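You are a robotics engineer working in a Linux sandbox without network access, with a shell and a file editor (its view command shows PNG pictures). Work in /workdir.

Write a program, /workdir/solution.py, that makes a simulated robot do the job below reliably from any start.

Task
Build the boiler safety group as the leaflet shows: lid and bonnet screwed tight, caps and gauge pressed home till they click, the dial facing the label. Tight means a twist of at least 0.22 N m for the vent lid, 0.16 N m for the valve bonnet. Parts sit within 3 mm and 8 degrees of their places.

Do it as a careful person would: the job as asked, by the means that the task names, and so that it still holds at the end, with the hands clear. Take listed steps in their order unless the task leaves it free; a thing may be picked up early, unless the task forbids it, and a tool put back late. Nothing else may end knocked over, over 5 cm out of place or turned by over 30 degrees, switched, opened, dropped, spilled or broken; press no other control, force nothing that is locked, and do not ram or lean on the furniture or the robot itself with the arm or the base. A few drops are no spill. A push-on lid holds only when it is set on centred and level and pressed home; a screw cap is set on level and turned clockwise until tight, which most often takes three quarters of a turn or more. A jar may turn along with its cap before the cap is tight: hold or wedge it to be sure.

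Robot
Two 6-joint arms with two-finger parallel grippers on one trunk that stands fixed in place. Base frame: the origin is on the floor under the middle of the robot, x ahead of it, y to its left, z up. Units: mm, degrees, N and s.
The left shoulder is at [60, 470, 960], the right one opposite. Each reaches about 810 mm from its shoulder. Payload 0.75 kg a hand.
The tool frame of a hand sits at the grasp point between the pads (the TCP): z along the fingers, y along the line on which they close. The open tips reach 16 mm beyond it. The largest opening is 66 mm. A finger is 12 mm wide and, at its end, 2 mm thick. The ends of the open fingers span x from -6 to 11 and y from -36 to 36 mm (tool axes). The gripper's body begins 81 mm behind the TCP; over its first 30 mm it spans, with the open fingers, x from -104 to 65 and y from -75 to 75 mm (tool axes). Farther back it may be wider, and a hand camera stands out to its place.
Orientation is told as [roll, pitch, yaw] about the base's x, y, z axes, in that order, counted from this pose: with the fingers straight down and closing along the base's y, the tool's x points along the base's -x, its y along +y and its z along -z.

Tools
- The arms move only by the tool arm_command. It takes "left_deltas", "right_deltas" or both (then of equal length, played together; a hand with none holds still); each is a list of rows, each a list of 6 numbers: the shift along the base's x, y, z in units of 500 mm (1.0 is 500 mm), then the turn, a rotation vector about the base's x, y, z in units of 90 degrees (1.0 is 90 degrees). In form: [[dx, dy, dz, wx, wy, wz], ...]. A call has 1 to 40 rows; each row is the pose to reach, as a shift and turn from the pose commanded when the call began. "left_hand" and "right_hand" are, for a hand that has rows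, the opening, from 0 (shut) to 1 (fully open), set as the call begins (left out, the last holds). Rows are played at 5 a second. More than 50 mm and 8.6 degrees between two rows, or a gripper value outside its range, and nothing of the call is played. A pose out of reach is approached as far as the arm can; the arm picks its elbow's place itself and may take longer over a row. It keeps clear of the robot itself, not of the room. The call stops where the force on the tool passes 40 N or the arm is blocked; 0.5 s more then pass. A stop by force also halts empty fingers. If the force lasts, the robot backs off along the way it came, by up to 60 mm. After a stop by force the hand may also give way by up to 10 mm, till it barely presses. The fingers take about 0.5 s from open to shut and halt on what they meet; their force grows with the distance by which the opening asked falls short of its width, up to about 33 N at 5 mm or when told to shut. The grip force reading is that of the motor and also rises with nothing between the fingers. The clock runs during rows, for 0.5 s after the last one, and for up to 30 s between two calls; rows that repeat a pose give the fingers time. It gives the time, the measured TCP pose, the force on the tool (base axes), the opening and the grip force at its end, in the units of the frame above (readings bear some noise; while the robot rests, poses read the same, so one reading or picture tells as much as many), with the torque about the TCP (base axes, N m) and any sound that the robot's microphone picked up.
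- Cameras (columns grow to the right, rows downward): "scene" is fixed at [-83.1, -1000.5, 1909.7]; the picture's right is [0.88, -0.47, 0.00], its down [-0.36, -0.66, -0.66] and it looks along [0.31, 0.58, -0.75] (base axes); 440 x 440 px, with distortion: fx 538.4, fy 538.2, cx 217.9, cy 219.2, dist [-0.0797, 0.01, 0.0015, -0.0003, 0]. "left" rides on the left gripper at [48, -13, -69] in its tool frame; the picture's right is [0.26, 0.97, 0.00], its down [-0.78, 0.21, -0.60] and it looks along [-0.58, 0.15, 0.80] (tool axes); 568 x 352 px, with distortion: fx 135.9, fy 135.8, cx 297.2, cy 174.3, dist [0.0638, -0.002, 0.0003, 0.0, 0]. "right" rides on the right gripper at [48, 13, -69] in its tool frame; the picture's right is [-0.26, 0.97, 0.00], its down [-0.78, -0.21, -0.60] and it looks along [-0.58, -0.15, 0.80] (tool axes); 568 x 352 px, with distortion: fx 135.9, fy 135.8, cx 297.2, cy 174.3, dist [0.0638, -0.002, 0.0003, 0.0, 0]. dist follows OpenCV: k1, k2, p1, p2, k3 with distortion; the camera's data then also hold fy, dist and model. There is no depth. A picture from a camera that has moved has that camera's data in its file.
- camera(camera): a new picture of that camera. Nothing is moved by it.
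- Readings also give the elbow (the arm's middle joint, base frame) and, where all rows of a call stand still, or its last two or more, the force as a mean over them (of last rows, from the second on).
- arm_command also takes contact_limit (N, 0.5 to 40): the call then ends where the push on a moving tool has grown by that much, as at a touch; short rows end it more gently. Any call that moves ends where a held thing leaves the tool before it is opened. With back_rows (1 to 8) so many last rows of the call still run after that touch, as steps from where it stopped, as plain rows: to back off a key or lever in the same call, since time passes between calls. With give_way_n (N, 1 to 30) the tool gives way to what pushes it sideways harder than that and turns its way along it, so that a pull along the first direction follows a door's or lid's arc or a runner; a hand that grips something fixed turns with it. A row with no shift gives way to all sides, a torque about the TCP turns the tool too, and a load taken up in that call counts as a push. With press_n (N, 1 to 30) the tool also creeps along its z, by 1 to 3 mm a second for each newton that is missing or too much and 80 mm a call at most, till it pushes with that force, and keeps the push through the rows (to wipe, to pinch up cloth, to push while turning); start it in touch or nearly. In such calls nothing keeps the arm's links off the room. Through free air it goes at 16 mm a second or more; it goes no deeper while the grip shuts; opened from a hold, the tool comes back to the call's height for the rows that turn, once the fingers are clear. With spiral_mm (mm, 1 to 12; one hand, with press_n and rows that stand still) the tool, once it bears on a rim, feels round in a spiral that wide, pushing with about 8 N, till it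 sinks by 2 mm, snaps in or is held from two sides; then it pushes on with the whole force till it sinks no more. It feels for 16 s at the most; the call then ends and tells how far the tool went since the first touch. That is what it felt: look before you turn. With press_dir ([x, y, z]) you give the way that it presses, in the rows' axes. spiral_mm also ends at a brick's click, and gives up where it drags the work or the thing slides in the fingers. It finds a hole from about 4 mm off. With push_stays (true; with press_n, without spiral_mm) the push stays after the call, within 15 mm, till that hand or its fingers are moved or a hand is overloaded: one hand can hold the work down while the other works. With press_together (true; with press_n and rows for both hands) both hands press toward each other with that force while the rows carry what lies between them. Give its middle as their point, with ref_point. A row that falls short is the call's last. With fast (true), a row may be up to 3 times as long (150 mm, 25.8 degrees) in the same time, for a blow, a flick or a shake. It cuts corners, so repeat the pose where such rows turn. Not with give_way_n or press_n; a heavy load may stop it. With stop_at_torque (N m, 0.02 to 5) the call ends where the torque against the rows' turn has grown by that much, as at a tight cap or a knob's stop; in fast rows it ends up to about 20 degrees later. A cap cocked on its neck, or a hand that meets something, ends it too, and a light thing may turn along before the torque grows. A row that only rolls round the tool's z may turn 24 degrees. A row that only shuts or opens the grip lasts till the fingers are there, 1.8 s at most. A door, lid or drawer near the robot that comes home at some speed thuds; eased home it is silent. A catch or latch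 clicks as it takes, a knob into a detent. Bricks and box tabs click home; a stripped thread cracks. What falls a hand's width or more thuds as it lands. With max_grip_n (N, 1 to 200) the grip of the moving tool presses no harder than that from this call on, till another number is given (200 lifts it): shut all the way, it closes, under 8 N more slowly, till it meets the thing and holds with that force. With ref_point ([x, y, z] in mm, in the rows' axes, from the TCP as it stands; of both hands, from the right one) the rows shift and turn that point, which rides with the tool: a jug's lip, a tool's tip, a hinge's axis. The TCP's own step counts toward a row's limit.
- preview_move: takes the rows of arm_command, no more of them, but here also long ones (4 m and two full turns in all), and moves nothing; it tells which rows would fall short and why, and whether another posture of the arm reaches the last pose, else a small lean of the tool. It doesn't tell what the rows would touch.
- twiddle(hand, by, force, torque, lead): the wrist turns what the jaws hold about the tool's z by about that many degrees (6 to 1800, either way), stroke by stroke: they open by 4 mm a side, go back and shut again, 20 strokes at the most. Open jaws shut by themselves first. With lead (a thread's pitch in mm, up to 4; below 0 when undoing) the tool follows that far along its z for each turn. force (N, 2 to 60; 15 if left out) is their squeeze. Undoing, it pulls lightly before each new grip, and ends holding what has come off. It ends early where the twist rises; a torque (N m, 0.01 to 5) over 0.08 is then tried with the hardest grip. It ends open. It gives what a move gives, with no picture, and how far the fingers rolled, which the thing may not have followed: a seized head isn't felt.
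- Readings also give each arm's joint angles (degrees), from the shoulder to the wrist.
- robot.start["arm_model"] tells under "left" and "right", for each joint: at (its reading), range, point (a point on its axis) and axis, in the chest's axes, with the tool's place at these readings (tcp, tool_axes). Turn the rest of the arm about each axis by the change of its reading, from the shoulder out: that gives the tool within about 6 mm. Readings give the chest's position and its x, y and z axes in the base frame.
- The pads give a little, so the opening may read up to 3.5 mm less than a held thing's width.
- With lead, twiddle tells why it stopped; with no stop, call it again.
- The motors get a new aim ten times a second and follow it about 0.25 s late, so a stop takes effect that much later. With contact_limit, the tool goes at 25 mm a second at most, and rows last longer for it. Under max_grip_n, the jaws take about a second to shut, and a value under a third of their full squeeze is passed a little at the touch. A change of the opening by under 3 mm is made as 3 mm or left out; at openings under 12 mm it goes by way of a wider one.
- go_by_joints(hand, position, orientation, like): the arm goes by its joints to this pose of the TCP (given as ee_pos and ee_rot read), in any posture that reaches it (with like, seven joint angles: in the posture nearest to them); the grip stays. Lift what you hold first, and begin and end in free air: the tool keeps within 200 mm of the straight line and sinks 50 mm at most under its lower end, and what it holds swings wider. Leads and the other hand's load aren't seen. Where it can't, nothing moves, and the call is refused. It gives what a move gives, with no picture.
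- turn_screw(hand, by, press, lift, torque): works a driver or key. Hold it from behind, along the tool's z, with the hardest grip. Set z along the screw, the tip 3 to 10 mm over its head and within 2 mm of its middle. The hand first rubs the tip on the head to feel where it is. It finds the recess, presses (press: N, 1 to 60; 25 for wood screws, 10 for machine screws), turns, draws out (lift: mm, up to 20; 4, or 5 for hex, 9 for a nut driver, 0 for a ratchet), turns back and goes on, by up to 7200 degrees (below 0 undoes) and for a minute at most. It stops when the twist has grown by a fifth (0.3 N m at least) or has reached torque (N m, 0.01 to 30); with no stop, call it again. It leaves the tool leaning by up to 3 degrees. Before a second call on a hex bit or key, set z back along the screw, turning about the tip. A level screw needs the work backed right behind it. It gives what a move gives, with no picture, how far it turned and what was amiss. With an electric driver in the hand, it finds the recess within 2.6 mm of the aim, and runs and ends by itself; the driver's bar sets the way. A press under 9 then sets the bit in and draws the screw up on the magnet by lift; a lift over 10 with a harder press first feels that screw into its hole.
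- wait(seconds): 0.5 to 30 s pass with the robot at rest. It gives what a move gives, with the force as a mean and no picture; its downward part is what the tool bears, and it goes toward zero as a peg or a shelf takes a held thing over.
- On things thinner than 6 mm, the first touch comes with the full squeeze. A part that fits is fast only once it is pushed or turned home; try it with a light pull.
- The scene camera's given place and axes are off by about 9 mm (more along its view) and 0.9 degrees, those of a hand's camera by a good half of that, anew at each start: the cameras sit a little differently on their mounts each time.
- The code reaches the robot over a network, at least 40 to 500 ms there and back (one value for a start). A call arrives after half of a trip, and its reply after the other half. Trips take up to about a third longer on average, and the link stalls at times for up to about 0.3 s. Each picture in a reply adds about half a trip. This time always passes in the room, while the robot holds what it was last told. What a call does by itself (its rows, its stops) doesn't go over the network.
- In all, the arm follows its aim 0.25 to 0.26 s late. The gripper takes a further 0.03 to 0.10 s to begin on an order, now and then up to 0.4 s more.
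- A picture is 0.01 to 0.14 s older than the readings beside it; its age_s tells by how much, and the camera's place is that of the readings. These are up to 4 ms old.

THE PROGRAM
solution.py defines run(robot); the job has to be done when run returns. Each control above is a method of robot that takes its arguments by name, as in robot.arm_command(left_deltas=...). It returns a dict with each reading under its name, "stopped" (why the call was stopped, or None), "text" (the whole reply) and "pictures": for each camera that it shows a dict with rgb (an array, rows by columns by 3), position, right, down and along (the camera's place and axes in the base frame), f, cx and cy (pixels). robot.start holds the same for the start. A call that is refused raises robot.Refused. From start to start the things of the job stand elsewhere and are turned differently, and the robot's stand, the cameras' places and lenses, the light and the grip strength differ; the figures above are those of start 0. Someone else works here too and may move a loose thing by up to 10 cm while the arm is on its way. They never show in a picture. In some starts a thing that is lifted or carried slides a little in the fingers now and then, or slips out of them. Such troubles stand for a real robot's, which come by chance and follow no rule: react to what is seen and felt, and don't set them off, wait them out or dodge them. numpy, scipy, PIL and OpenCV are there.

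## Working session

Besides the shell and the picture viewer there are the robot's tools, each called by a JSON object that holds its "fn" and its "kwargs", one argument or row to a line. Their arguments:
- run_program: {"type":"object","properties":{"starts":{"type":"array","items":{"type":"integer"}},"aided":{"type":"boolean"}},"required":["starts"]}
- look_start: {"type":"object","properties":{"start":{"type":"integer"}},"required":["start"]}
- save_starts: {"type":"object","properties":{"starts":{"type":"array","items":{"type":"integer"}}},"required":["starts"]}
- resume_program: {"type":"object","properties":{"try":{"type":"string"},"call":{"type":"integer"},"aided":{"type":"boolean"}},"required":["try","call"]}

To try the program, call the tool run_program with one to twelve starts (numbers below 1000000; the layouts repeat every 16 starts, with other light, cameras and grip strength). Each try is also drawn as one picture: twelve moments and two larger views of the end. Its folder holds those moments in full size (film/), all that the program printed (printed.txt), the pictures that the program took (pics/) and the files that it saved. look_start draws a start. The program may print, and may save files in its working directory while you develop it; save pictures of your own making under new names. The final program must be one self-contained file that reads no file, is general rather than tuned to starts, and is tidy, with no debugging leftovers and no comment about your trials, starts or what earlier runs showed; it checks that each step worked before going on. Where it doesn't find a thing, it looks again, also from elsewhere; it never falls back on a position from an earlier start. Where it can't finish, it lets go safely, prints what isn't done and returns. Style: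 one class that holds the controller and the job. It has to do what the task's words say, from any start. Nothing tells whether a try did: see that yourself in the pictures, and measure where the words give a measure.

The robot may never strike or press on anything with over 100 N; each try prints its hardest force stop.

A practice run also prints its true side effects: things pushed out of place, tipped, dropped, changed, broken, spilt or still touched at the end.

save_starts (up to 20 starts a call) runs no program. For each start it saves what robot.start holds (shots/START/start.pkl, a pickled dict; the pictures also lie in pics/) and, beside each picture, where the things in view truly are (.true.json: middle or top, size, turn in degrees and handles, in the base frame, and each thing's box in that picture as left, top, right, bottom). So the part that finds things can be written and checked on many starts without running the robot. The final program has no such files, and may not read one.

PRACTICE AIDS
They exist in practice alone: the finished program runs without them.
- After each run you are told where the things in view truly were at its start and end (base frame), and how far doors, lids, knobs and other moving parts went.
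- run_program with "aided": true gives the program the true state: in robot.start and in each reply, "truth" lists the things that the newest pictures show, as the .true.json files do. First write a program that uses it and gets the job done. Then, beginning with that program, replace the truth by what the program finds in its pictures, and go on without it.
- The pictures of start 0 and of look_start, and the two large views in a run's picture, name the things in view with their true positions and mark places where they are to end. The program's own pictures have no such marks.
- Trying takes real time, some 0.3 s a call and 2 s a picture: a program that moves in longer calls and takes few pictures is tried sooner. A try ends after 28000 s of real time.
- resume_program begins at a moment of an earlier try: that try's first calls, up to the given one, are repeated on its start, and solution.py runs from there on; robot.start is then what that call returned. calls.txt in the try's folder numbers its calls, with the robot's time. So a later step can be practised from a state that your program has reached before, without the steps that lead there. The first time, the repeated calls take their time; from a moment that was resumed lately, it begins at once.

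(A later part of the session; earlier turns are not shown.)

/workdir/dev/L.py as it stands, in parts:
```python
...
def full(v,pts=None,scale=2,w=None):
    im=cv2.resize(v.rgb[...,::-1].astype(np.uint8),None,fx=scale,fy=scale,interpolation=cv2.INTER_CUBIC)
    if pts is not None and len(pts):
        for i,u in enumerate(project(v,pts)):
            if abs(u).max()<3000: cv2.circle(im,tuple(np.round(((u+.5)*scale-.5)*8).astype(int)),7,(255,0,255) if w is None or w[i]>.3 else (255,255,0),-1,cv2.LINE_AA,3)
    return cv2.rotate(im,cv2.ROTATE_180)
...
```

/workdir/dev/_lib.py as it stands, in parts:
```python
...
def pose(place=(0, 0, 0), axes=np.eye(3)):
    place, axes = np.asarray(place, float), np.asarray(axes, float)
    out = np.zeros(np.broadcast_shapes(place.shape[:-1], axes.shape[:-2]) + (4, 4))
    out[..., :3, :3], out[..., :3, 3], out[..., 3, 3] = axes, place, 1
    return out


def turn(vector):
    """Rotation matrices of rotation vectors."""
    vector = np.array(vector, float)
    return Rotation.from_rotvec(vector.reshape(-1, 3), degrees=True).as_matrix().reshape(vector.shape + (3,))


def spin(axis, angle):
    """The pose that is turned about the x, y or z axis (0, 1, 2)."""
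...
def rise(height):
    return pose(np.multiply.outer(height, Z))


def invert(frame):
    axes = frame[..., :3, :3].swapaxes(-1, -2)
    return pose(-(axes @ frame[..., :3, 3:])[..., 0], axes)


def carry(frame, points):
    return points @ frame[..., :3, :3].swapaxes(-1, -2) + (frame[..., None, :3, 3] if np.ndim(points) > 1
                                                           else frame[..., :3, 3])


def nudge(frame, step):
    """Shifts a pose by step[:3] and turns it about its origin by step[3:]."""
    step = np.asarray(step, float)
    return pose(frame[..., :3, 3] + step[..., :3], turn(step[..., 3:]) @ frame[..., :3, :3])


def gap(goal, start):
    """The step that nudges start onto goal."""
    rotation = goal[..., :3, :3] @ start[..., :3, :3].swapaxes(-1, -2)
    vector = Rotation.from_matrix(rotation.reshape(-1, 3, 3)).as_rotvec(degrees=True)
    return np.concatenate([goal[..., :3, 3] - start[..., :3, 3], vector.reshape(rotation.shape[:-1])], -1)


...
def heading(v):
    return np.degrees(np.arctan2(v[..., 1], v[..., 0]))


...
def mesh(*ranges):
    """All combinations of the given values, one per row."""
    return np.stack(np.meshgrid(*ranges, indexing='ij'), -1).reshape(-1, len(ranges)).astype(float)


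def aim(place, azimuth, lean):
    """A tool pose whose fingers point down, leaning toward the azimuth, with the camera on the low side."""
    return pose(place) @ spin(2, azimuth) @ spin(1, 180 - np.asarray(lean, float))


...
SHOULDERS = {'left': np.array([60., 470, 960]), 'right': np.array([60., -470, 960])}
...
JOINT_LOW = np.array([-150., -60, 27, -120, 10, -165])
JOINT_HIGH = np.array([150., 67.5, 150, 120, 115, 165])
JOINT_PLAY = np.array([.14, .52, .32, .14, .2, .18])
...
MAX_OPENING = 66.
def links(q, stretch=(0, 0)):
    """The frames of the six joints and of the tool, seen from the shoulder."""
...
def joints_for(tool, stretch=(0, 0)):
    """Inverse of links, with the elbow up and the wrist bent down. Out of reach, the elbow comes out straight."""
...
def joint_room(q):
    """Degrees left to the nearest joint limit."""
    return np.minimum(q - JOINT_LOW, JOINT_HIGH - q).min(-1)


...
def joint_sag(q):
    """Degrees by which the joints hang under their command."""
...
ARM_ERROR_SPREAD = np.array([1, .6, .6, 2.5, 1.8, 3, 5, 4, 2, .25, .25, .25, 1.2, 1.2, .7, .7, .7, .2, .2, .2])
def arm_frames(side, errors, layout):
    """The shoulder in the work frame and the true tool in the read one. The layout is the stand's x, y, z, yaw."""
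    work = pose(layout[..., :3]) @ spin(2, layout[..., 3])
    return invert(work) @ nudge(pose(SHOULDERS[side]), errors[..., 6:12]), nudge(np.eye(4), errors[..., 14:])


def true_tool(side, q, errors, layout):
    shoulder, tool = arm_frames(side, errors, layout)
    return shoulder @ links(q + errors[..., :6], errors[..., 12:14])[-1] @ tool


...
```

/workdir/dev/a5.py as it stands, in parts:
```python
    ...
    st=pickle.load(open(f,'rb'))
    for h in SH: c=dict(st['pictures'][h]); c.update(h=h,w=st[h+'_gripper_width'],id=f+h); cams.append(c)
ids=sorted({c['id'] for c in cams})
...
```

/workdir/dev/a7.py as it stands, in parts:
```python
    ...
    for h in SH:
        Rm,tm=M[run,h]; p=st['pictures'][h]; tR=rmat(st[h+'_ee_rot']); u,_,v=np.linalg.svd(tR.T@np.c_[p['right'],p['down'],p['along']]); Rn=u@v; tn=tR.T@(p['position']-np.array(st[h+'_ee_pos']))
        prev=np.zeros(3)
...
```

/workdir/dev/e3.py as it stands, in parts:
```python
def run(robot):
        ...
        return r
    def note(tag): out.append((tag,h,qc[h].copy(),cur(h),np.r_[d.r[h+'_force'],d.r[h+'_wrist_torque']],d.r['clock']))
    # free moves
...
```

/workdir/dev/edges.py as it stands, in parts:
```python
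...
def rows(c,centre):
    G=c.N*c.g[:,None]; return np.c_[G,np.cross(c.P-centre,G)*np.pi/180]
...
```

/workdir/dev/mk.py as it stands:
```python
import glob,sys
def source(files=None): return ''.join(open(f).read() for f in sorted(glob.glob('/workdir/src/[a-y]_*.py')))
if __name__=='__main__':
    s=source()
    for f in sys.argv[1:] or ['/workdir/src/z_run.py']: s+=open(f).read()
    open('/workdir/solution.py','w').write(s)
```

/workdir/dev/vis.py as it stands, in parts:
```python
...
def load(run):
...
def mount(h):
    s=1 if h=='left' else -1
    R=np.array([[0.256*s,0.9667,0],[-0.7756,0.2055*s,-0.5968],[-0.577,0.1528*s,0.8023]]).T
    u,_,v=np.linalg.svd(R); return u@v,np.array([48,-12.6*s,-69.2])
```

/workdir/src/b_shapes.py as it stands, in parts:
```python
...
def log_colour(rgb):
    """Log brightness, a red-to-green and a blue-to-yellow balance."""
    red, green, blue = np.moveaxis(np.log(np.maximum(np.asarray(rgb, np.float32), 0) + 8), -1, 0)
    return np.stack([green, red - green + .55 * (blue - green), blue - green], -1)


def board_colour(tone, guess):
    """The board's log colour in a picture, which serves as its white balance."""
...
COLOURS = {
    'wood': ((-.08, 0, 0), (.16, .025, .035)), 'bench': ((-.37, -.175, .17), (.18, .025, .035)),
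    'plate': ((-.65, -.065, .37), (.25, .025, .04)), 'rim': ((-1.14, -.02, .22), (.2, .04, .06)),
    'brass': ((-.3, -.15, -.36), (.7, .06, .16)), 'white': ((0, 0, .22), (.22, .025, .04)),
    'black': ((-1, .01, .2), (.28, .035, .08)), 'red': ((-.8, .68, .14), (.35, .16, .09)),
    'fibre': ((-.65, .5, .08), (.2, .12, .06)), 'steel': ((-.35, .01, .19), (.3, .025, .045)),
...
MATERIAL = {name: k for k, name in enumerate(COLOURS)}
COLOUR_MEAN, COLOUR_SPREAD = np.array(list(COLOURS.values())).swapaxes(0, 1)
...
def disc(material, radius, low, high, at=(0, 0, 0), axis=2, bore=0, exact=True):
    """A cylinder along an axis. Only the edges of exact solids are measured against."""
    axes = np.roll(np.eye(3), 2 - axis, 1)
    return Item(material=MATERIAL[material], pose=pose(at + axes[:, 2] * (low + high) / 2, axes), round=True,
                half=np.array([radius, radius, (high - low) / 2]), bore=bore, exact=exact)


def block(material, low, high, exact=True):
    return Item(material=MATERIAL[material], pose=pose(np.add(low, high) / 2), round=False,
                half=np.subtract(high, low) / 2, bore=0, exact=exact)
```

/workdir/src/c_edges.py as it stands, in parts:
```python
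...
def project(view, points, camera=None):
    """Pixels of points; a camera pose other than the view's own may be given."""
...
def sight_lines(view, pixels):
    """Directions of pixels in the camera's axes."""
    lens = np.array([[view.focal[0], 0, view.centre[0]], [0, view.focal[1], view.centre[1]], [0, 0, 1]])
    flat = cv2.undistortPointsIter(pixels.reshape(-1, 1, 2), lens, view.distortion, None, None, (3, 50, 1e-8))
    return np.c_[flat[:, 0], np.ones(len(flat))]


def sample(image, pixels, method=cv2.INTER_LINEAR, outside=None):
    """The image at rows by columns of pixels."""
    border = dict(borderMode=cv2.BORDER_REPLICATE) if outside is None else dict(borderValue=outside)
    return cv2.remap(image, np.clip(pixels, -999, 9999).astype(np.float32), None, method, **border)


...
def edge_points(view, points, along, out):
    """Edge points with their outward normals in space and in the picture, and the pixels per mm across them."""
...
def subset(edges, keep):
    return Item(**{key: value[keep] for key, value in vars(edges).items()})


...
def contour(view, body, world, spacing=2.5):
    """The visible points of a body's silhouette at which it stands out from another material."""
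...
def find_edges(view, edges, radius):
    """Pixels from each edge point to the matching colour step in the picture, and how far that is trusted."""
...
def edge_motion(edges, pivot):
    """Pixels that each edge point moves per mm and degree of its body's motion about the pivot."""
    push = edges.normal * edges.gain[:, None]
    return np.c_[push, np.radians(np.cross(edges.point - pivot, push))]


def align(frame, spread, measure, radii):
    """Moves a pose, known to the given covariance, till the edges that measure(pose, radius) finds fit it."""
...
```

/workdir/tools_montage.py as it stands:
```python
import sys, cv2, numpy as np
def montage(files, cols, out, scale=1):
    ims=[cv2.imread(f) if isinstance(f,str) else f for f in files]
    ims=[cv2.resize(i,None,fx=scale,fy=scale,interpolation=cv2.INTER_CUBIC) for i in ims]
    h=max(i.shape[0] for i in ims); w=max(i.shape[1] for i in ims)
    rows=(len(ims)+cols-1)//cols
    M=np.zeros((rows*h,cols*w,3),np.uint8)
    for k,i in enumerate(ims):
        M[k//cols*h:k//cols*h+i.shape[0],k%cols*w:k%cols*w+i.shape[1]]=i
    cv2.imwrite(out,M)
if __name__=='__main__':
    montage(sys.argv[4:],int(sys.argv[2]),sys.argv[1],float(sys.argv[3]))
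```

View /workdir/v/a.png

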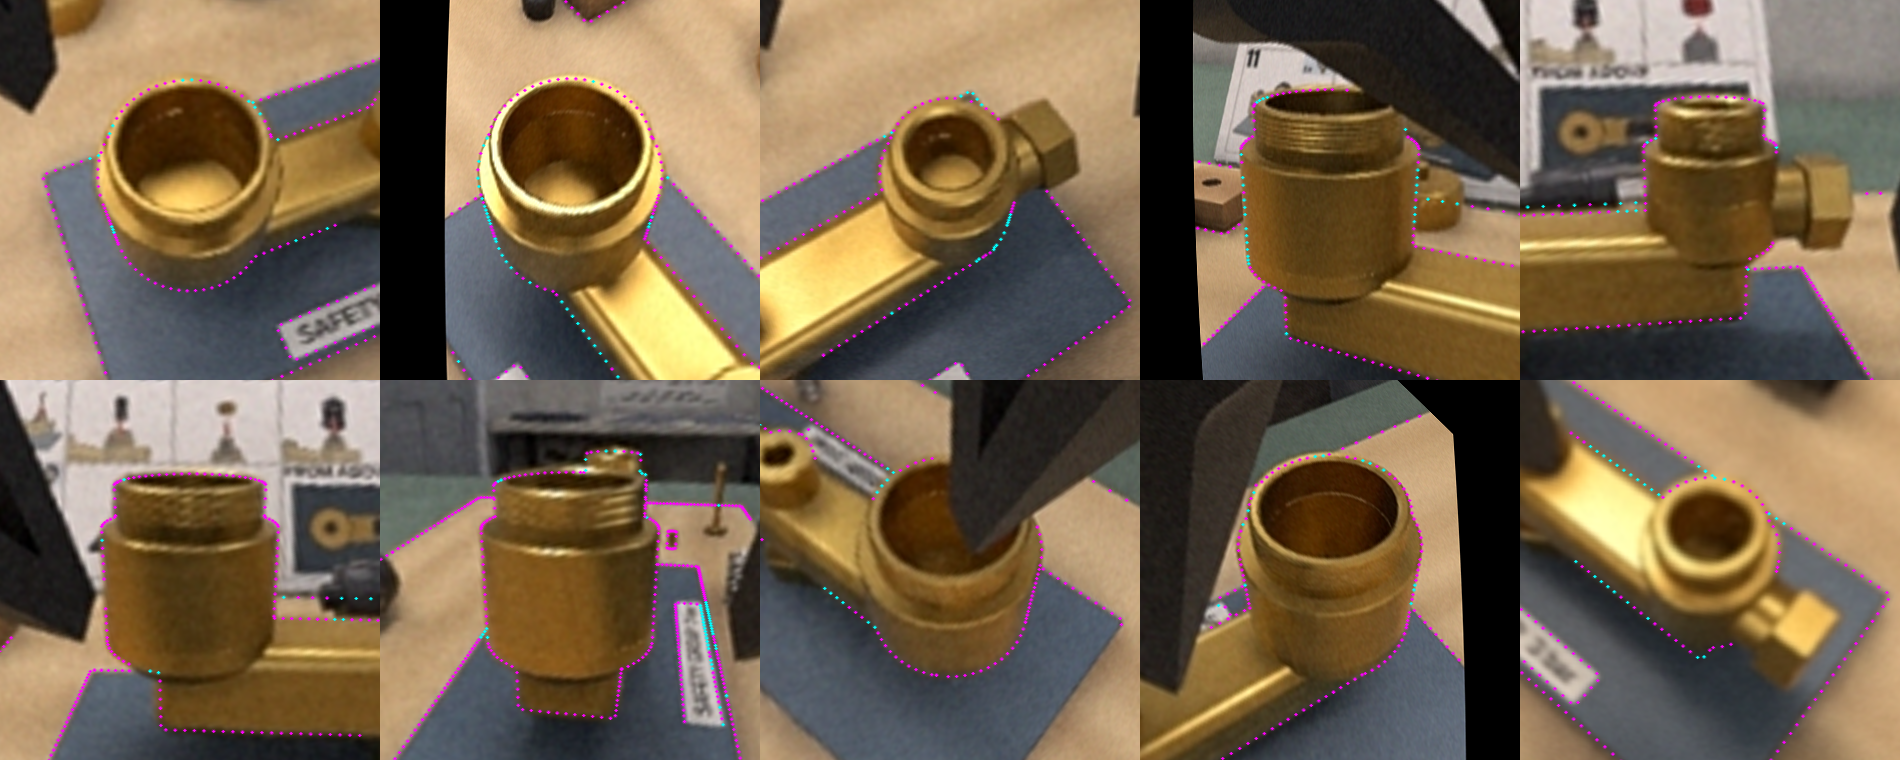

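```bash
cd /workdir/src; cat >> b_shapes.py <<'E'
BENCH_TOP, PLATE_TOP = -12., 12.
VENT, SOCKET, VALVE = 75 * Y, 0 * Y, -75 * Y
BOARD = Item(name='board', pose=np.eye(4), solids=[
    block('wood', (-120, -370, BENCH_TOP), (180, 370, 0)),
    block('bench', (-170, -900, -40), (600, 900, BENCH_TOP), exact=False),
    block('oak', (86.3, 176.3, 0), (134.2, 224.2, 18)), block('oak', (-70, 279, 0), (-10, 285, 8), exact=False),
    block('oak', (-70, 295, 0), (-10, 301, 8), exact=False), disc('oak', 3.4, 0, 13, (-40, -200, 0), exact=False),
    disc('oak', 15, 0, 2.5, (40, -290, 0), bore=11, exact=False)])
STAND = Item(name='stand', pose=np.eye(4), solids=[
    block('plate', (-55, -120, 11.6), (55, 120, PLATE_TOP)), block('rim', (-55, -120, 0), (55, 120, 11.6), exact=False),
    block('white', (-51.6, -55.3, 11.8), (-38.1, 55.3, 12.1)), disc('brass', 17, 12, 31, exact=False),
    block('brass', (-14.95, -83.3, 31.2), (14.95, 82.7, 54.1)), disc('brass', 11.8, 54, 72, SOCKET),
    disc('brass', 24.75, 54.3, 88.2, VENT), disc('brass', 20.8, 88, 100, VENT),
    disc('brass', 18.75, 50.2, 78.1, VALVE), disc('brass', 15, 78, 89.8, VALVE),
    disc('brass', 15, -120, -80, (0, 0, 63), 1, exact=False)])

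# A finger in the tool frame, y counted from its pad: sections of z, x from, x to, y from, y to.
FINGER = np.array([[16, -2.6, 7.4, 0, 1.5], [-17, -14, 14.2, 3, 14.7], [-35, -20.5, 17, 5, 31],
                   [-50, -25.5, 29, 6, 26], [-85, -38, 12, 8, 44]])
FINGER_CORNERS = np.array([[7.4, .4, 16.1], [-2.4, .1, 15.8], [-24.5, 6.2, -47.1], [14.2, 14.7, -16.7]])


E
cat >> c_edges.py <<'E'
def behind_fingers(origin, directions, opening):
    """Which rays, given in the tool frame, run through a finger."""
    hit = np.zeros(len(directions), bool)
    for side in (-1, 1):
        start, ways = origin * [1, side, 1] - Y * opening / 2, (directions * [1, side, 1]).astype(np.float32)
        for front, back in zip(FINGER, FINGER[1:]):
            slope = (back - front)[1:] / (back - front)[0]
            signs = np.array([-1, 1, -1, 1])
            faces = np.vstack([signs[:, None] * np.c_[np.eye(2)[[0, 0, 1, 1]], -slope], Z, -Z])
            limits = np.r_[signs * (front[1:] - slope * front[0]), front[0], -back[0]]
            rate = faces.astype(np.float32) @ ways.T + 1e-9
            reach = (limits - faces @ start).astype(np.float32)[:, None] / rate
            hit |= np.where(rate < 0, reach, 0).max(0) < np.where(rate > 0, reach, 1e9).min(0)
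    return hit


def finger_edges(view, opening):
    """The sharp edges of both fingers, for a view whose camera is given in the tool frame."""
    pieces = []
    for side in (-1, 1):
        corners = (FINGER_CORNERS + Y * opening / 2) * [1, side, 1]
        for a, b, count in ((0, 1, 3), (1, 2, 24), (0, 3, 16)):
            points = np.linspace(corners[a], corners[b], count + 2)[1:-1]
            pieces.append((points, np.tile(corners[b] - corners[a], (count, 1)), points - corners.mean(0)))
    edges = edge_points(view, *map(np.vstack, zip(*pieces)))
    edges.inside, edges.outside = (np.full(len(edges.point), MATERIAL[name]) for name in ('finger', 'room'))
    return edges


def camera_mount(views, drawn):
    """Where the camera truly sits in the tool frame, from how it sees the fingers."""
    views = [Item(**dict(vars(view), camera=drawn, hidden=0 * view.hidden)) for view in views]
    shifts = mesh(*[np.arange(-18, 18.1, 1.5)] * 3)
    score = -np.sum(shifts ** 2, 1) / 3000
    for view in views[:3]:
        edges = subset(finger_edges(view, view.opening), slice(None, None, 2))
        pixels = project(view, edges.point - shifts[:, None])
        light = cv2.GaussianBlur(log_colour(view.rgb)[..., 0], (0, 0), 1.2)
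        rise_across = sample(light, pixels + 3 * edges.across) - sample(light, pixels - 3 * edges.across)
        score += np.clip(rise_across, -.3, 1).mean(1)

    def measure(mount, radius):
        found = []
        for view in views:
            view.camera = mount
            edges = finger_edges(view, view.opening)
            found.append((-edge_motion(edges, mount[:3, 3]), *find_edges(view, edges, radius)))
        return map(np.concatenate, zip(*found))
    return align(nudge(drawn, np.r_[shifts[score.argmax()], 0, 0, 0]), variance(5, .2), measure, (6, 4, 3, 2, 2)).pose


def variance(shift, angle):
    """The covariance of a pose from the spread of its shift and of its turn."""
    return np.diag(np.r_[np.ones(3) * shift, np.ones(3) * angle] ** 2)


def material_odds(view):
    """For each pixel, the likelihood of each material."""
    tone = log_colour(cv2.GaussianBlur(view.rgb, (0, 0), .6)) - view.balance
    tone[..., 1] += (view.rgb[..., 0] > 249) * np.clip(-tone[..., 1], 0, .12)
    odds = [(1 + np.sum(((tone - mean) / spread) ** 2, -1) / 6) ** -4.5 / spread.prod()
            for mean, spread in zip(COLOUR_MEAN.astype(np.float32), COLOUR_SPREAD.astype(np.float32))]
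    return dict(zip(COLOURS, odds))


def from_above(view, image, places, height):
    """An image of the view laid onto a level grid of places, and where that grid is in sight."""
    points = np.concatenate([places, np.full(places.shape[:-1] + (1,), height)], -1)
    pixels = project(view, points)
    local = carry(invert(view.camera), points)
    seen = (sample(view.hidden, pixels, cv2.INTER_NEAREST, 1) == 0) & (local[..., 2] > 0)
    return sample(image, pixels) * seen, seen


def find_stand(view):
    """The stand's x, y and yaw in the frame of a view's camera pose, and how well it matches there."""
    xs, ys = np.arange(-420, 420, 6.), np.arange(-600, 600, 6.)
    odds = material_odds(view)
    total = sum(odds.values())
    maps = {name: from_above(view, odds[name] / total, mesh(xs, ys).reshape(len(xs), -1, 2), 8)[0]
            for name in ('plate', 'wood', 'brass')}
    best = (0, None)
    for yaw in range(-60, 61, 5):
        x, y = abs(mesh(*[np.arange(-180, 181, 6.)] * 2) @ spin(2, yaw)[:2, :2]).T.reshape(2, 61, 61)
        plate, bar, near = (x < 55) & (y < 120), (x < 25) & (y < 95), (x < 100) & (y < 165)
        patterns = {'plate': plate & ~bar, 'wood': near & ~plate, 'brass': plate}
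        shares = [cv2.filter2D(maps[name], -1, pattern / pattern.sum(), borderType=cv2.BORDER_CONSTANT)
                  for name, pattern in patterns.items()]
        score = shares[0] * shares[1] * np.minimum(shares[2] * 8, 1)
        i, j = np.unravel_index(score.argmax(), score.shape)
        best = max(best, (score[i, j], (xs[i], ys[j], yaw)), key=lambda pair: pair[0])
    return best[1], best[0]


E
cat > k_robot.py <<'E'
# ------------------------------------------------------------------------------------------------- the builder

class Trouble(Exception):
    """A step did not work out."""


class SafetyGroupBuilder:
    TRAVEL_HEIGHT = 215.
    MODEL_NOISE = variance(.45, .1)

    def __init__(self, robot):
        self.robot = robot
        self.arms = [Item(side=side, sign=sign, errors=np.zeros(20), offset=np.zeros(6), play=np.zeros(6), load=None,
                          balance=np.array([5.15, .01, -.27]), mount=None) for side, sign in (('left', 1), ('right', -1))]
        self.read(robot.start)
        for arm in self.arms:
            arm.drawn_mount = invert(self.read_tool(arm)) @ self.read_camera(robot.start['pictures'][arm.side])
        self.layout = self.rough_layout = np.array([480., 0, 732, 0])
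        self.prior = np.diag(np.r_[80, 80, 4, 15, ARM_ERROR_SPREAD, ARM_ERROR_SPREAD] ** -2.)
        self.doubt = np.linalg.inv(self.prior)
        self.sightings, self.views, self.rays = [], [], None
        self.parts = {part.name: part for part in make_parts()}

    # ------------------------------------------------------------------------------------------------ readings

    def read(self, reply):
        self.reply = reply
        for arm in self.arms:
            axes = Rotation.from_euler('xyz', reply[arm.side + '_ee_rot'], degrees=True).as_matrix() * [-1, 1, -1]
            arm.joints = joints_for(pose(reply[arm.side + '_ee_pos'] - SHOULDERS[arm.side], axes))
            arm.opening = reply[arm.side + '_gripper_width']
            arm.force, arm.torque = (np.array(reply[arm.side + key]) @ spin(2, getattr(self, 'layout', [0] * 4)[3])[:3, :3]
                                     for key in ('_force', '_wrist_torque'))

    @staticmethod
    def read_tool(arm):
        return pose(SHOULDERS[arm.side]) @ links(arm.joints)[-1]

    @staticmethod
    def read_camera(picture):
        left, _, right = np.linalg.svd(np.c_[picture['right'], picture['down'], picture['along']])
        return pose(picture['position'], left @ right)

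    def tool(self, arm, joints=None):
        """The true pose of the tool in the work frame."""
        return nudge(true_tool(arm.side, arm.joints if joints is None else joints, arm.errors, self.layout), arm.offset)

    def joints_at(self, arm, tool):
        shoulder, tip = arm_frames(arm.side, arm.errors, self.layout)
        return joints_for(invert(shoulder) @ nudge(tool, -arm.offset) @ invert(tip), arm.errors[12:14]) - arm.errors[:6]

    def outward(self, arm, place):
        """The azimuth from the shoulder to a place."""
        return heading(place - arm_frames(arm.side, arm.errors, self.layout)[0][:3, 3])

    # -------------------------------------------------------------------------------------------------- moving

    def send(self, arm, commands, opening=None, **options):
        """Plays joint commands, given without sag, as rows. Returns whether all of them were played."""
        for first in range(0, len(commands), 40):
            chunk = np.vstack([arm.joints + arm.play, commands[first:first + 40]])
            tools = links(chunk - joint_sag(np.vstack([arm.joints, chunk[1:]])))[-1]
            options[arm.side + '_deltas'] = (gap(tools[1:], tools[0]) / ([500] * 3 + [90] * 3)).tolist()
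            if opening is not None:
                options[arm.side + '_hand'] = float(np.clip(opening / MAX_OPENING, 0, 1))
            self.read(self.robot.arm_command(**options))
            arm.play = chunk[-1] - arm.joints
            if 'commanded pose is now the measured' in self.reply['text']:
                arm.play = joint_sag(arm.joints)
            if self.reply['stopped']:
                return False
        return True

    def follow(self, arm, path, hold=1, push=None, **options):
        """Follows joint positions, leading each joint by its play. A push is an added force at the tool."""
        play, place, commands = np.clip(arm.play, -JOINT_PLAY, JOINT_PLAY), arm.joints, []
        for joints in path:
            moves = abs(joints - place) > .02
            play, place = np.where(moves, np.sign(joints - place) * JOINT_PLAY, play), np.where(moves, joints, place)
            commands.append(joints + play)
        done = self.send(arm, np.array(commands + commands[-1:] * hold), **options)
        if done:
            arm.play = play
        return done

    def paced(self, arm, path, step, turn_step):
        """Rows along a joint path that start and end gently."""
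        tools = links(np.vstack([arm.joints, path]))[-1]
        moves = gap(tools[1:], tools[:-1])
        length = np.r_[0, np.cumsum(np.maximum(np.linalg.norm(moves[:, :3], axis=1) / step,
                                               np.linalg.norm(moves[:, 3:], axis=1) / turn_step) + 1e-9)]
        count = int(np.ceil(length[-1] + 1))
        pace = np.cumsum(np.minimum(np.minimum(np.arange(count) + .8, np.arange(count)[::-1] + .35), 1))
        return np.array([np.interp(pace / pace[-1] * length[-1], length, column)
                         for column in np.vstack([arm.joints, path]).T]).T

    def line(self, arm, start, goal):
        """Joint positions along a straight line, pulled in where it is out of reach."""
        tools = nudge(start, np.linspace(0, 1, 13)[1:, None] * gap(goal, start))
        return np.clip(self.joints_at(arm, tools), JOINT_LOW - 2, JOINT_HIGH + 1)

    def slide(self, arm, goal, step=25, **options):
        """A straight move; step is the length of a row."""
        path = self.paced(arm, self.line(arm, self.tool(arm), goal), step, min(step / 2, 6))
        return self.follow(arm, path, **options)

    def travel(self, arm, goal, **options):
        """Up, across above everything on the board, and down."""
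        start = self.tool(arm)
        moves = gap(goal, start)
        if np.linalg.norm(moves[:2]) < 25 and np.linalg.norm(moves[3:]) < 15:
            path = self.line(arm, start, goal)
        else:
            arm.offset = np.zeros(6)
            start = self.tool(arm)
            above = [rise(max(self.TRAVEL_HEIGHT - tool[2, 3], 0)) @ tool for tool in (start, goal)]
            up, down = self.line(arm, start, above[0]), self.line(arm, goal, above[1])[::-1]
            across = self.tool(arm, np.linspace(up[-1], down[0], 25))
            across[:, 2, 3] = np.maximum(across[:, 2, 3], self.TRAVEL_HEIGHT)
            across = np.clip(self.joints_at(arm, across), JOINT_LOW - 2, JOINT_HIGH + 1)
            path = np.vstack([up, across, down, self.joints_at(arm, goal)])
        if not self.follow(arm, self.paced(arm, path, 55, 13), hold=2, fast=True, **options):
            raise Trouble(f'the {arm.side} arm was stopped on its way')

    def settle(self, arm, goal, onward=-Z, tolerance=.35, **options):
        """Brings the tool exactly to a near goal, with every joint's play taken up for going onward from there."""
        target = self.joints_at(arm, goal)
        sense = np.sign(self.joints_at(arm, pose(5 * onward) @ goal) - target + 1e-9)
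        for _ in range(4):
            error = gap(goal, self.tool(arm))
            taken_up = arm.play * sense > .9 * JOINT_PLAY
            if taken_up.all() and np.linalg.norm(error[:3]) < tolerance and np.linalg.norm(error[3:]) < .5:
                return
            ahead = (target - arm.joints) * sense
            back = target - sense * (1.3 * JOINT_PLAY + .08)
            first = np.where(taken_up & (ahead > -.01), arm.joints + arm.play, np.where(ahead > .3, arm.joints, back))
            final = target + sense * JOINT_PLAY
            self.send(arm, np.array([first, first, .25 * first + .75 * final, final, final]), **options)
            arm.play = sense * JOINT_PLAY

    def set_fingers(self, arm, opening, rows=2, **options):
        self.send(arm, np.tile(arm.joints + arm.play, (rows, 1)), opening, **options)

    def park_pose(self, arm):
        joints = np.array([-8. * arm.sign, -15, 112, 0, 80, 0])
        return self.tool(arm, joints)

    def park(self, arm):
        if abs(self.joints_at(arm, self.park_pose(arm)) - arm.joints).max() > 5:
            self.travel(arm, self.park_pose(arm))

    # ------------------------------------------------------------------------------------------------- looking

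    def snap(self, arm):
        """A picture from a hand's camera, placed as the arm's model says."""
        picture = self.robot.camera(camera=arm.side)['pictures'][arm.side]
        joints = joints_for(pose(-SHOULDERS[arm.side]) @ self.read_camera(picture) @ invert(arm.drawn_mount))
        arm.play, arm.joints = arm.play + arm.joints - joints, joints
        rgb = picture['rgb'].astype(np.float32)
        view = Item(arm=arm, rgb=rgb, joints=joints, opening=arm.opening, distortion=np.array(picture['dist'], float),
                    focal=np.array([picture['f'], picture['fy']]), centre=np.array([picture['cx'], picture['cy']]),
                    hidden=np.zeros(rgb.shape[:2], np.uint8))
        arm.balance = view.balance = board_colour(log_colour(cv2.blur(rgb, (3, 3))), arm.balance * [0, 1, 1] + 5.15 * X)
        if arm.mount is None:
            arm.mount = camera_mount([view], arm.drawn_mount)
        view.camera = self.tool(arm) @ arm.mount
        height, width = view.hidden.shape
        if not hasattr(arm, 'rays'):
            arm.rays = sight_lines(view, mesh(np.arange(.5, height, 2), np.arange(.5, width, 2))[:, ::-1].copy())
        fingers = behind_fingers(arm.mount[:3, 3], arm.rays @ arm.mount[:3, :3].T, arm.opening)
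        view.hidden = cv2.dilate(np.kron(fingers.reshape(height // 2, -1), np.ones((2, 2))).astype(np.uint8),
                                 np.ones((5, 5)))
        view.hidden[:3] = view.hidden[-3:] = view.hidden[:, :3] = view.hidden[:, -3:] = 1
        return view

    def world(self):
        """Everything whose place is known."""
        for arm in self.arms:
            if arm.load:
                arm.load.pose = self.tool(arm) @ arm.load.grip
        return [BOARD, STAND] + [part for part in self.parts.values() if part.pose is not None]

    def camera_model(self, arm, joints):
        """Camera poses at the joint positions, and their derivatives by the layout and both arms' errors."""
        own = np.r_[:4, np.arange(20) + (4 if arm is self.arms[0] else 24)]
        values = np.r_[self.layout, arm.errors] + np.vstack([np.zeros(24), .01 * np.eye(24)])[:, None]
        cameras = true_tool(arm.side, joints, values[..., 4:], values[..., :4]) @ arm.mount
        slopes = np.zeros((len(joints), 6, 44))
        slopes[..., own] = gap(cameras[1:], cameras[0]).transpose(1, 2, 0) / .01
        return cameras[0], slopes

    def calibrate(self):
        """Fits the stand's place and both arms' errors to all camera poses that were measured so far."""
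        for _ in range(4 if len(self.sightings) < 8 else 1):
            values = np.r_[self.layout, self.arms[0].errors, self.arms[1].errors]
            firmness, pull = self.prior.copy(), self.prior @ (np.r_[self.rough_layout, np.zeros(40)] - values)
            for arm in self.arms:
                own = [sighting for sighting in self.sightings if sighting.side == arm.side]
                if not own:
                    continue
                cameras, slopes = self.camera_model(arm, np.array([sighting.joints for sighting in own]))
                for sighting, camera, slope in zip(own, cameras, slopes):
                    miss = gap(sighting.pose, camera)
                    weight = 1 / (1 + miss @ sighting.information @ miss / 30) if sighting.used else 1
                    firmness += weight * slope.T @ sighting.information @ slope
                    pull += weight * slope.T @ (sighting.pull + sighting.information @ miss)
            self.doubt = np.linalg.inv(firmness)
            self.layout, self.arms[0].errors, self.arms[1].errors = np.split(values + self.doubt @ pull, [4, 24])
        self.sightings[-1].used = True

    def locate(self, view):
        """Finds a view's true camera pose from the board and the stand, and learns from it."""
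        arm, world = view.arm, self.world()
        (camera,), (slope,) = self.camera_model(arm, view.joints[None])
        spread = slope @ self.doubt @ slope.T + self.MODEL_NOISE

        def measure(frame, radius):
            view.camera = frame
            found = []
            for body in (BOARD, STAND):
                edges = contour(view, body, world, 2.5 if radius < 5 else 5)
                found.append((-edge_motion(edges, frame[:3, 3]), *find_edges(view, edges, radius)))
            return map(np.concatenate, zip(*found))
        rough = np.sqrt(np.trace(spread[3:, 3:])) > 1
        fit = align(camera, spread, measure, (30, 22, 16, 12, 8, 6, 4, 3, 2, 2) if rough else (5, 3, 2))
        view.camera, view.support = fit.pose, fit.support
        if fit.support * fit.count > (150 if rough else 40) and fit.support > .35:
            soften = np.linalg.inv(np.eye(6) + fit.information @ self.MODEL_NOISE)
            self.sightings.append(Item(side=arm.side, joints=view.joints, pose=fit.pose, used=False,
                                       information=soften @ fit.information, pull=soften @ fit.pull))
            self.calibrate()
        elif rough:
            return False
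        else:
            view.camera = camera
        arm.offset = gap(view.camera @ invert(arm.mount), true_tool(arm.side, view.joints, arm.errors, self.layout))
        self.views = self.views[-11:] + [view]
        return True

    def look(self, arm):
        view = self.snap(arm)
        if not self.locate(view):
            raise Trouble('the stand is not where it was seen')
        return view

    def lookout(self, arm, place, distance, turned=0):
        """The reachable tool pose from which the camera looks most steeply at a place, clear of the fingers."""
        azimuth, lean, ahead = mesh([-20, 0, 20], range(-20, 61, 5), range(-15, 30, 5)).T
        tools = aim(place, self.outward(arm, place) + turned + azimuth, lean)
        sight = (tools @ spin(1, -ahead))[:, :3, 2]
        tools[:, :3, 3] += place - distance * sight - carry(tools, arm.drawn_mount[:3, 3])
        cost = (abs(lean + ahead) + abs(ahead) * .4 + abs(azimuth) * .2 + 1e3 * (joint_room(self.joints_at(arm, tools)) < 2))
        return tools[cost.argmin()]

    def find_bearings(self):
        """Finds the stand and calibrates both arms and their cameras against it."""
        for arm in self.arms:
            self.park(arm)
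        for arm in self.arms:
            views = []
            for shift in ((0, 60), (60, 0), (-60, 120), (0, -60)):
                self.travel(arm, self.lookout(arm, np.array([shift[0], arm.sign * shift[1], 0]), 360), opening=MAX_OPENING)
                views.append(self.snap(arm))
                if not self.sightings:
                    found, score = find_stand(views[-1])
                    if score < .08:
                        continue
                    place = carry(pose(self.layout[:3]) @ spin(2, self.layout[3]), np.r_[found[:2], 0])
                    self.layout = self.rough_layout = np.r_[place, self.layout[3] + found[2]]
                if self.locate(views[-1]):
                    break
            else:
                raise Trouble('the stand was not found')
            for x, y, distance, turned in ((0, 40, 230, 35), (40, 130, 260, -35), (30, 310, 250, 0)):
                self.travel(arm, self.lookout(arm, np.array([x, arm.sign * y, 0]), distance, arm.sign * turned))
                views.append(self.look(arm))
                arm.mount = camera_mount(views, arm.drawn_mount)
                self.calibrate()
            self.park(arm)

E
cat > d_parts.py <<'E'
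def make_parts():
    def part(name, height, solids):
        return Item(name=name, height=height, solids=solids, pose=None, grip=None)
    return [
        part('float', 48, [disc('white', 16.6, 1, 28), disc('white', 15.5, 0, 29.5), disc('white', 5.8, 29, 47), disc('white', 4.5, 29, 48)]),
        part('fibre washer', 3, [disc('fibre', 25, 0, 3, bore=21.4)]),
        part('vent lid', 32, [disc('brass', 25.1, 0, 20.7), disc('brass', 23.5, 0, 22.3), disc('brass', 4.5, 19, 31), disc('brass', 3.5, 19, 32)]),
        part('vent cap', 15, [disc('black', 8.2, 0, 13.5), disc('black', 7, 0, 15)]),
        part('valve spindle', 60, [disc('black', 9.8, 0, 2, exact=False), disc('brass', 10, 2, 4.8), disc('brass', 3, 4, 59.6)]),
        part('spring', 34, [disc('steel', 7.3, 1, 33)]),
        part('spring collar', 9, [disc('brass', 9.4, 0, 9)]),
        part('valve bonnet', 52, [disc('black', 18.7, 0, 13.5), disc('black', 17.3, 13, 41.6), disc('black', 7, 40, 52)]),
        part('valve cap', 18, [disc('red', 15.1, 0, 16.3), disc('red', 13.5, 0, 18)]),
        part('pressure gauge', 73, [disc('black', 24.8, -9, 9, 48 * Z, 0), disc('black', 22.4, 0, 11.6, 48 * Z, 0), disc('steel', 25, -12, -9, 48 * Z, 0),
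                                    block('brass', (-6.2, -6.2, 13.3), (6.2, 6.2, 25)), disc('brass', 5, .5, 13.3)])]


E
cd ../dev; cat > rec.py <<'E'
import pickle as _pk, os as _os, time as _tm, traceback as _tb
np.set_printoptions(precision=2,suppress=True,linewidth=200)
class Rec:
    def __init__(s,robot):
        s.r=robot; s.start=robot.start; s.Refused=robot.Refused; s.n=0; s.f=open('log.pkl','wb'); s.truth={}; s.keep('start',{},robot.start)
    def keep(s,name,k,r):
        for t in r.get('truth',[]): s.truth[t['name']]=t
        d=dict(r); d['pictures']={h:dict(p,rgb=cv2.imencode('.png',p['rgb'])[1]) for h,p in r.get('pictures',{}).items()}
        _pk.dump((name,k,d),s.f); s.f.flush()
    def __getattr__(s,name):
        def call(**k):
            r=getattr(s.r,name)(**k); s.n+=1; s.keep(name,k,r); return r
        return call
def readlog(path):
    out=[]; f=open(path,'rb')
    while 1:
        try: name,k,d=_pk.load(f)
        except (EOFError,_pk.UnpicklingError): return out
        out.append((name,k,d))
def unpack(d): return dict(d,pictures={h:dict(p,rgb=cv2.imdecode(p['rgb'],1)) for h,p in d['pictures'].items()})
class Replay:
    class Refused(Exception): pass
    def __init__(s,path,n=0):
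        s.log=readlog(path); s.start=unpack(s.log[0][2]); s.n=n; s.truth={}
        for _,_,d in s.log[:n+1]:
            for t in d.get('truth',[]): s.truth[t['name']]=t
    def __getattr__(s,name):
        def call(**k):
            s.n+=1
            if s.n>=len(s.log) or s.log[s.n][0]!=name: raise StopIteration(f'replay ends at {s.n}: wants {name}')
            r=unpack(s.log[s.n][2])
            for t in r.get('truth',[]): s.truth[t['name']]=t
            return r
        return call
def save_state(b,name):
    d=dict(vars(b)); r=d.pop('robot'); d['views']=[Item(**dict({k:x for k,x in vars(v).items() if k!='odds'},rgb=v.rgb.astype(np.uint8))) for v in d['views']]
    _pk.dump((d,r.n,r.truth),open(name+'.pkl','wb')); print('STATE',name,'call',r.n,'t',b.reply['clock'])
def load_state(cls,robot,path):
    d,n,truth=_pk.load(open(path,'rb')); b=cls.__new__(cls); b.__dict__.update(d); b.robot=robot; robot.n=n; robot.truth.update(truth)
    for v in b.views: v.rgb=v.rgb.astype(np.float32)
    return b
E
cat > x1.py <<'E'
def run(robot):
    r=Rec(robot); b=SafetyGroupBuilder(r); t0=_tm.process_time()
    b.find_bearings(); print(b.layout,r.truth['safety group stand']['centre'],'cpu',_tm.process_time()-t0,[round(v.support,2) for v in b.views]); save_state(b,'s0')
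    for arm,P in zip(b.arms,(VENT,VALVE)):
        for az,lean in ((0,35),(25,45)):
            goal=aim(P+150*Z,b.outward(arm,P)+az,lean); b.travel(arm,goal); e0=gap(goal,b.tool(arm)); n=r.n
            b.look(arm); o=arm.offset.copy(); b.settle(arm,goal); e1=gap(goal,b.tool(arm)); n=r.n-n
            b.look(arm); e2=gap(goal,b.tool(arm)); b.slide(arm,rise(-15)@goal,step=3); e3=gap(rise(-15)@goal,b.tool(arm)); b.look(arm); e4=gap(rise(-15)@goal,b.tool(arm))
            print(arm.side,'travel',e0[:3],'off',o[:3],n,'settled',e1[:3],e2[:3],'down',e3[:3],e4[:3])
        b.park(arm)
E
python mk.py rec.py x1.py; python - <<'E'
from L import *
class R: pass
for i in range(16):
    st=pickle.load(open(f'/workdir/shots/{i}/start.pkl','rb')); S=[t for f in glob.glob(f'/workdir/shots/{i}/pics/*.true.json') for t in json.load(open(f))['things'] if 'stand' in t['name']][0]['centre']
    for k in (0,1):
        r=R(); r.start=st; r.camera=lambda camera:st; b=SafetyGroupBuilder(r); arm=b.arms[k]; t=time.time(); v=b.snap(arm); f,s=find_stand(v)
        if s<.08: print(i,k,'no',round(s,2)); continue
        b.layout=b.rough_layout=np.r_[b.layout[:3]+[f[0],f[1],0],f[2]]; ok=b.locate(v); print(i,k,round(s,2),b.rough_layout-[S[0],S[1],732,0],ok,round(v.support,2),b.layout-[S[0],S[1],732,0],(arm.mount-arm.drawn_mount)[:3,3],round(time.time()-t,1))
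E
```

```text
0 0 0.09 [   7. -126.    0.  -10.] True 0.79 [-10.25  -8.54  -1.56  -2.08] [-2.63 -0.89 -1.07] 0.5
0 1 no 0.0
1 0 no 0.0
1 1 no 0.0
2 0 0.22 [7. 0. 0. 0.] True 0.73 [11.09 10.02  0.32  2.37] [2.8  5.25 3.08] 0.4
2 1 no 0.01
3 0 0.29 [ -9. -10.   0.  -5.] True 0.79 [ 0.29 -0.79  0.64 -2.17] [-5.26  1.41 -0.31] 0.4
3 1 0.21 [ 9. -4.  0.  0.] True 0.73 [-0.81 -1.74 -0.7  -0.1 ] [ 3.4   2.75 -1.8 ] 0.4
4 0 0.16 [-29. -20.   0. -10.] True 0.7 [15.47 -3.48  0.82 -3.61] [-7.08  3.27  2.12] 0.5
4 1 0.16 [ 1. -2.  0. -5.] True 0.78 [12.95 -4.13  1.17 -1.06] [ 1.66 -1.35 -9.46] 0.5
5 0 0.24 [-11.   4.   0.   5.] True 0.82 [26.01 18.58  1.11  3.44] [-5.24 -1.07  3.4 ] 0.4
5 1 0.17 [13. -8.  0.  5.] True 0.85 [-2.55  9.85  0.03  0.38] [-1.28  1.32 -2.58] 0.4
6 0 0.14 [ 5.  2.  0. -5.] True 0.64 [ 1.   -7.5  -0.77 -0.77] [ 5.27  0.44 -6.25] 0.5
6 1 no 0.01
7 0 0.1 [11. -6.  0.  0.] True 0.81 [8.97 7.1  0.04 1.63] [ 3.69 -0.57 -8.83] 0.4
7 1 0.2 [-1.  0.  0.  5.] True 0.83 [-2.77  8.57  0.64  2.06] [-4.28  1.5   7.45] 0.4
8 0 0.16 [  1. -18.   0.   0.] True 0.82 [ 6.49  6.3  -0.1   0.24] [-11.57   1.09   2.37] 0.4
8 1 no 0.07
9 0 0.18 [27. 32.  0.  0.] True 0.72 [ 7.74  3.3  -0.12  3.76] [ 3.81 -2.09 -5.31] 0.4
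9 1 0.31 [  9. -22.   0.   0.] True 0.79 [-0.88  7.74 -0.1  -0.24] [ 4.86  2.08 -4.25] 0.5
10 0 0.27 [ -7. -12.   0.   0.] True 0.78 [-3.45  1.6  -0.02 -2.22] [  2.3   -3.13 -10.21] 0.5
10 1 no 0.08
11 0 no 0.07
11 1 no 0.06
12 0 0.12 [15. 82.  0.  5.] True 0.71 [  8.25 -16.71   0.96  -2.62] [-11.32   2.15  10.06] 0.4
12 1 no 0.0
13 0 0.15 [11. -4.  0.  5.] True 0.76 [ 9.26 10.09 -0.27  3.8 ] [-0.49 -4.33 -3.72] 0.4
13 1 0.13 [-19. -28.   0.   0.] True 0.72 [ 37.47 -33.15   1.83  -4.54] [4.59 0.33 3.52] 0.5
14 0 0.3 [-11.  -4.   0.  -5.] True 0.76 [-16.18 -11.4   -0.5   -4.88] [-2.38  6.45  2.71] 0.5
14 1 0.12 [ 7. -4.  0.  0.] True 0.77 [ 4.91 -1.32 -0.6  -2.81] [-6.98 -0.48 -9.52] 0.4
15 0 0.11 [ 5. 24.  0. -5.] True 0.74 [14.33 -0.8   0.47  0.25] [-1.59 -3.   -0.51] 0.4
15 1 0.12 [11.  6.  0.  0.] True 0.74 [ 5.67 -3.06 -0.42 -1.02] [ 3.26  3.73 -1.23] 0.4
```

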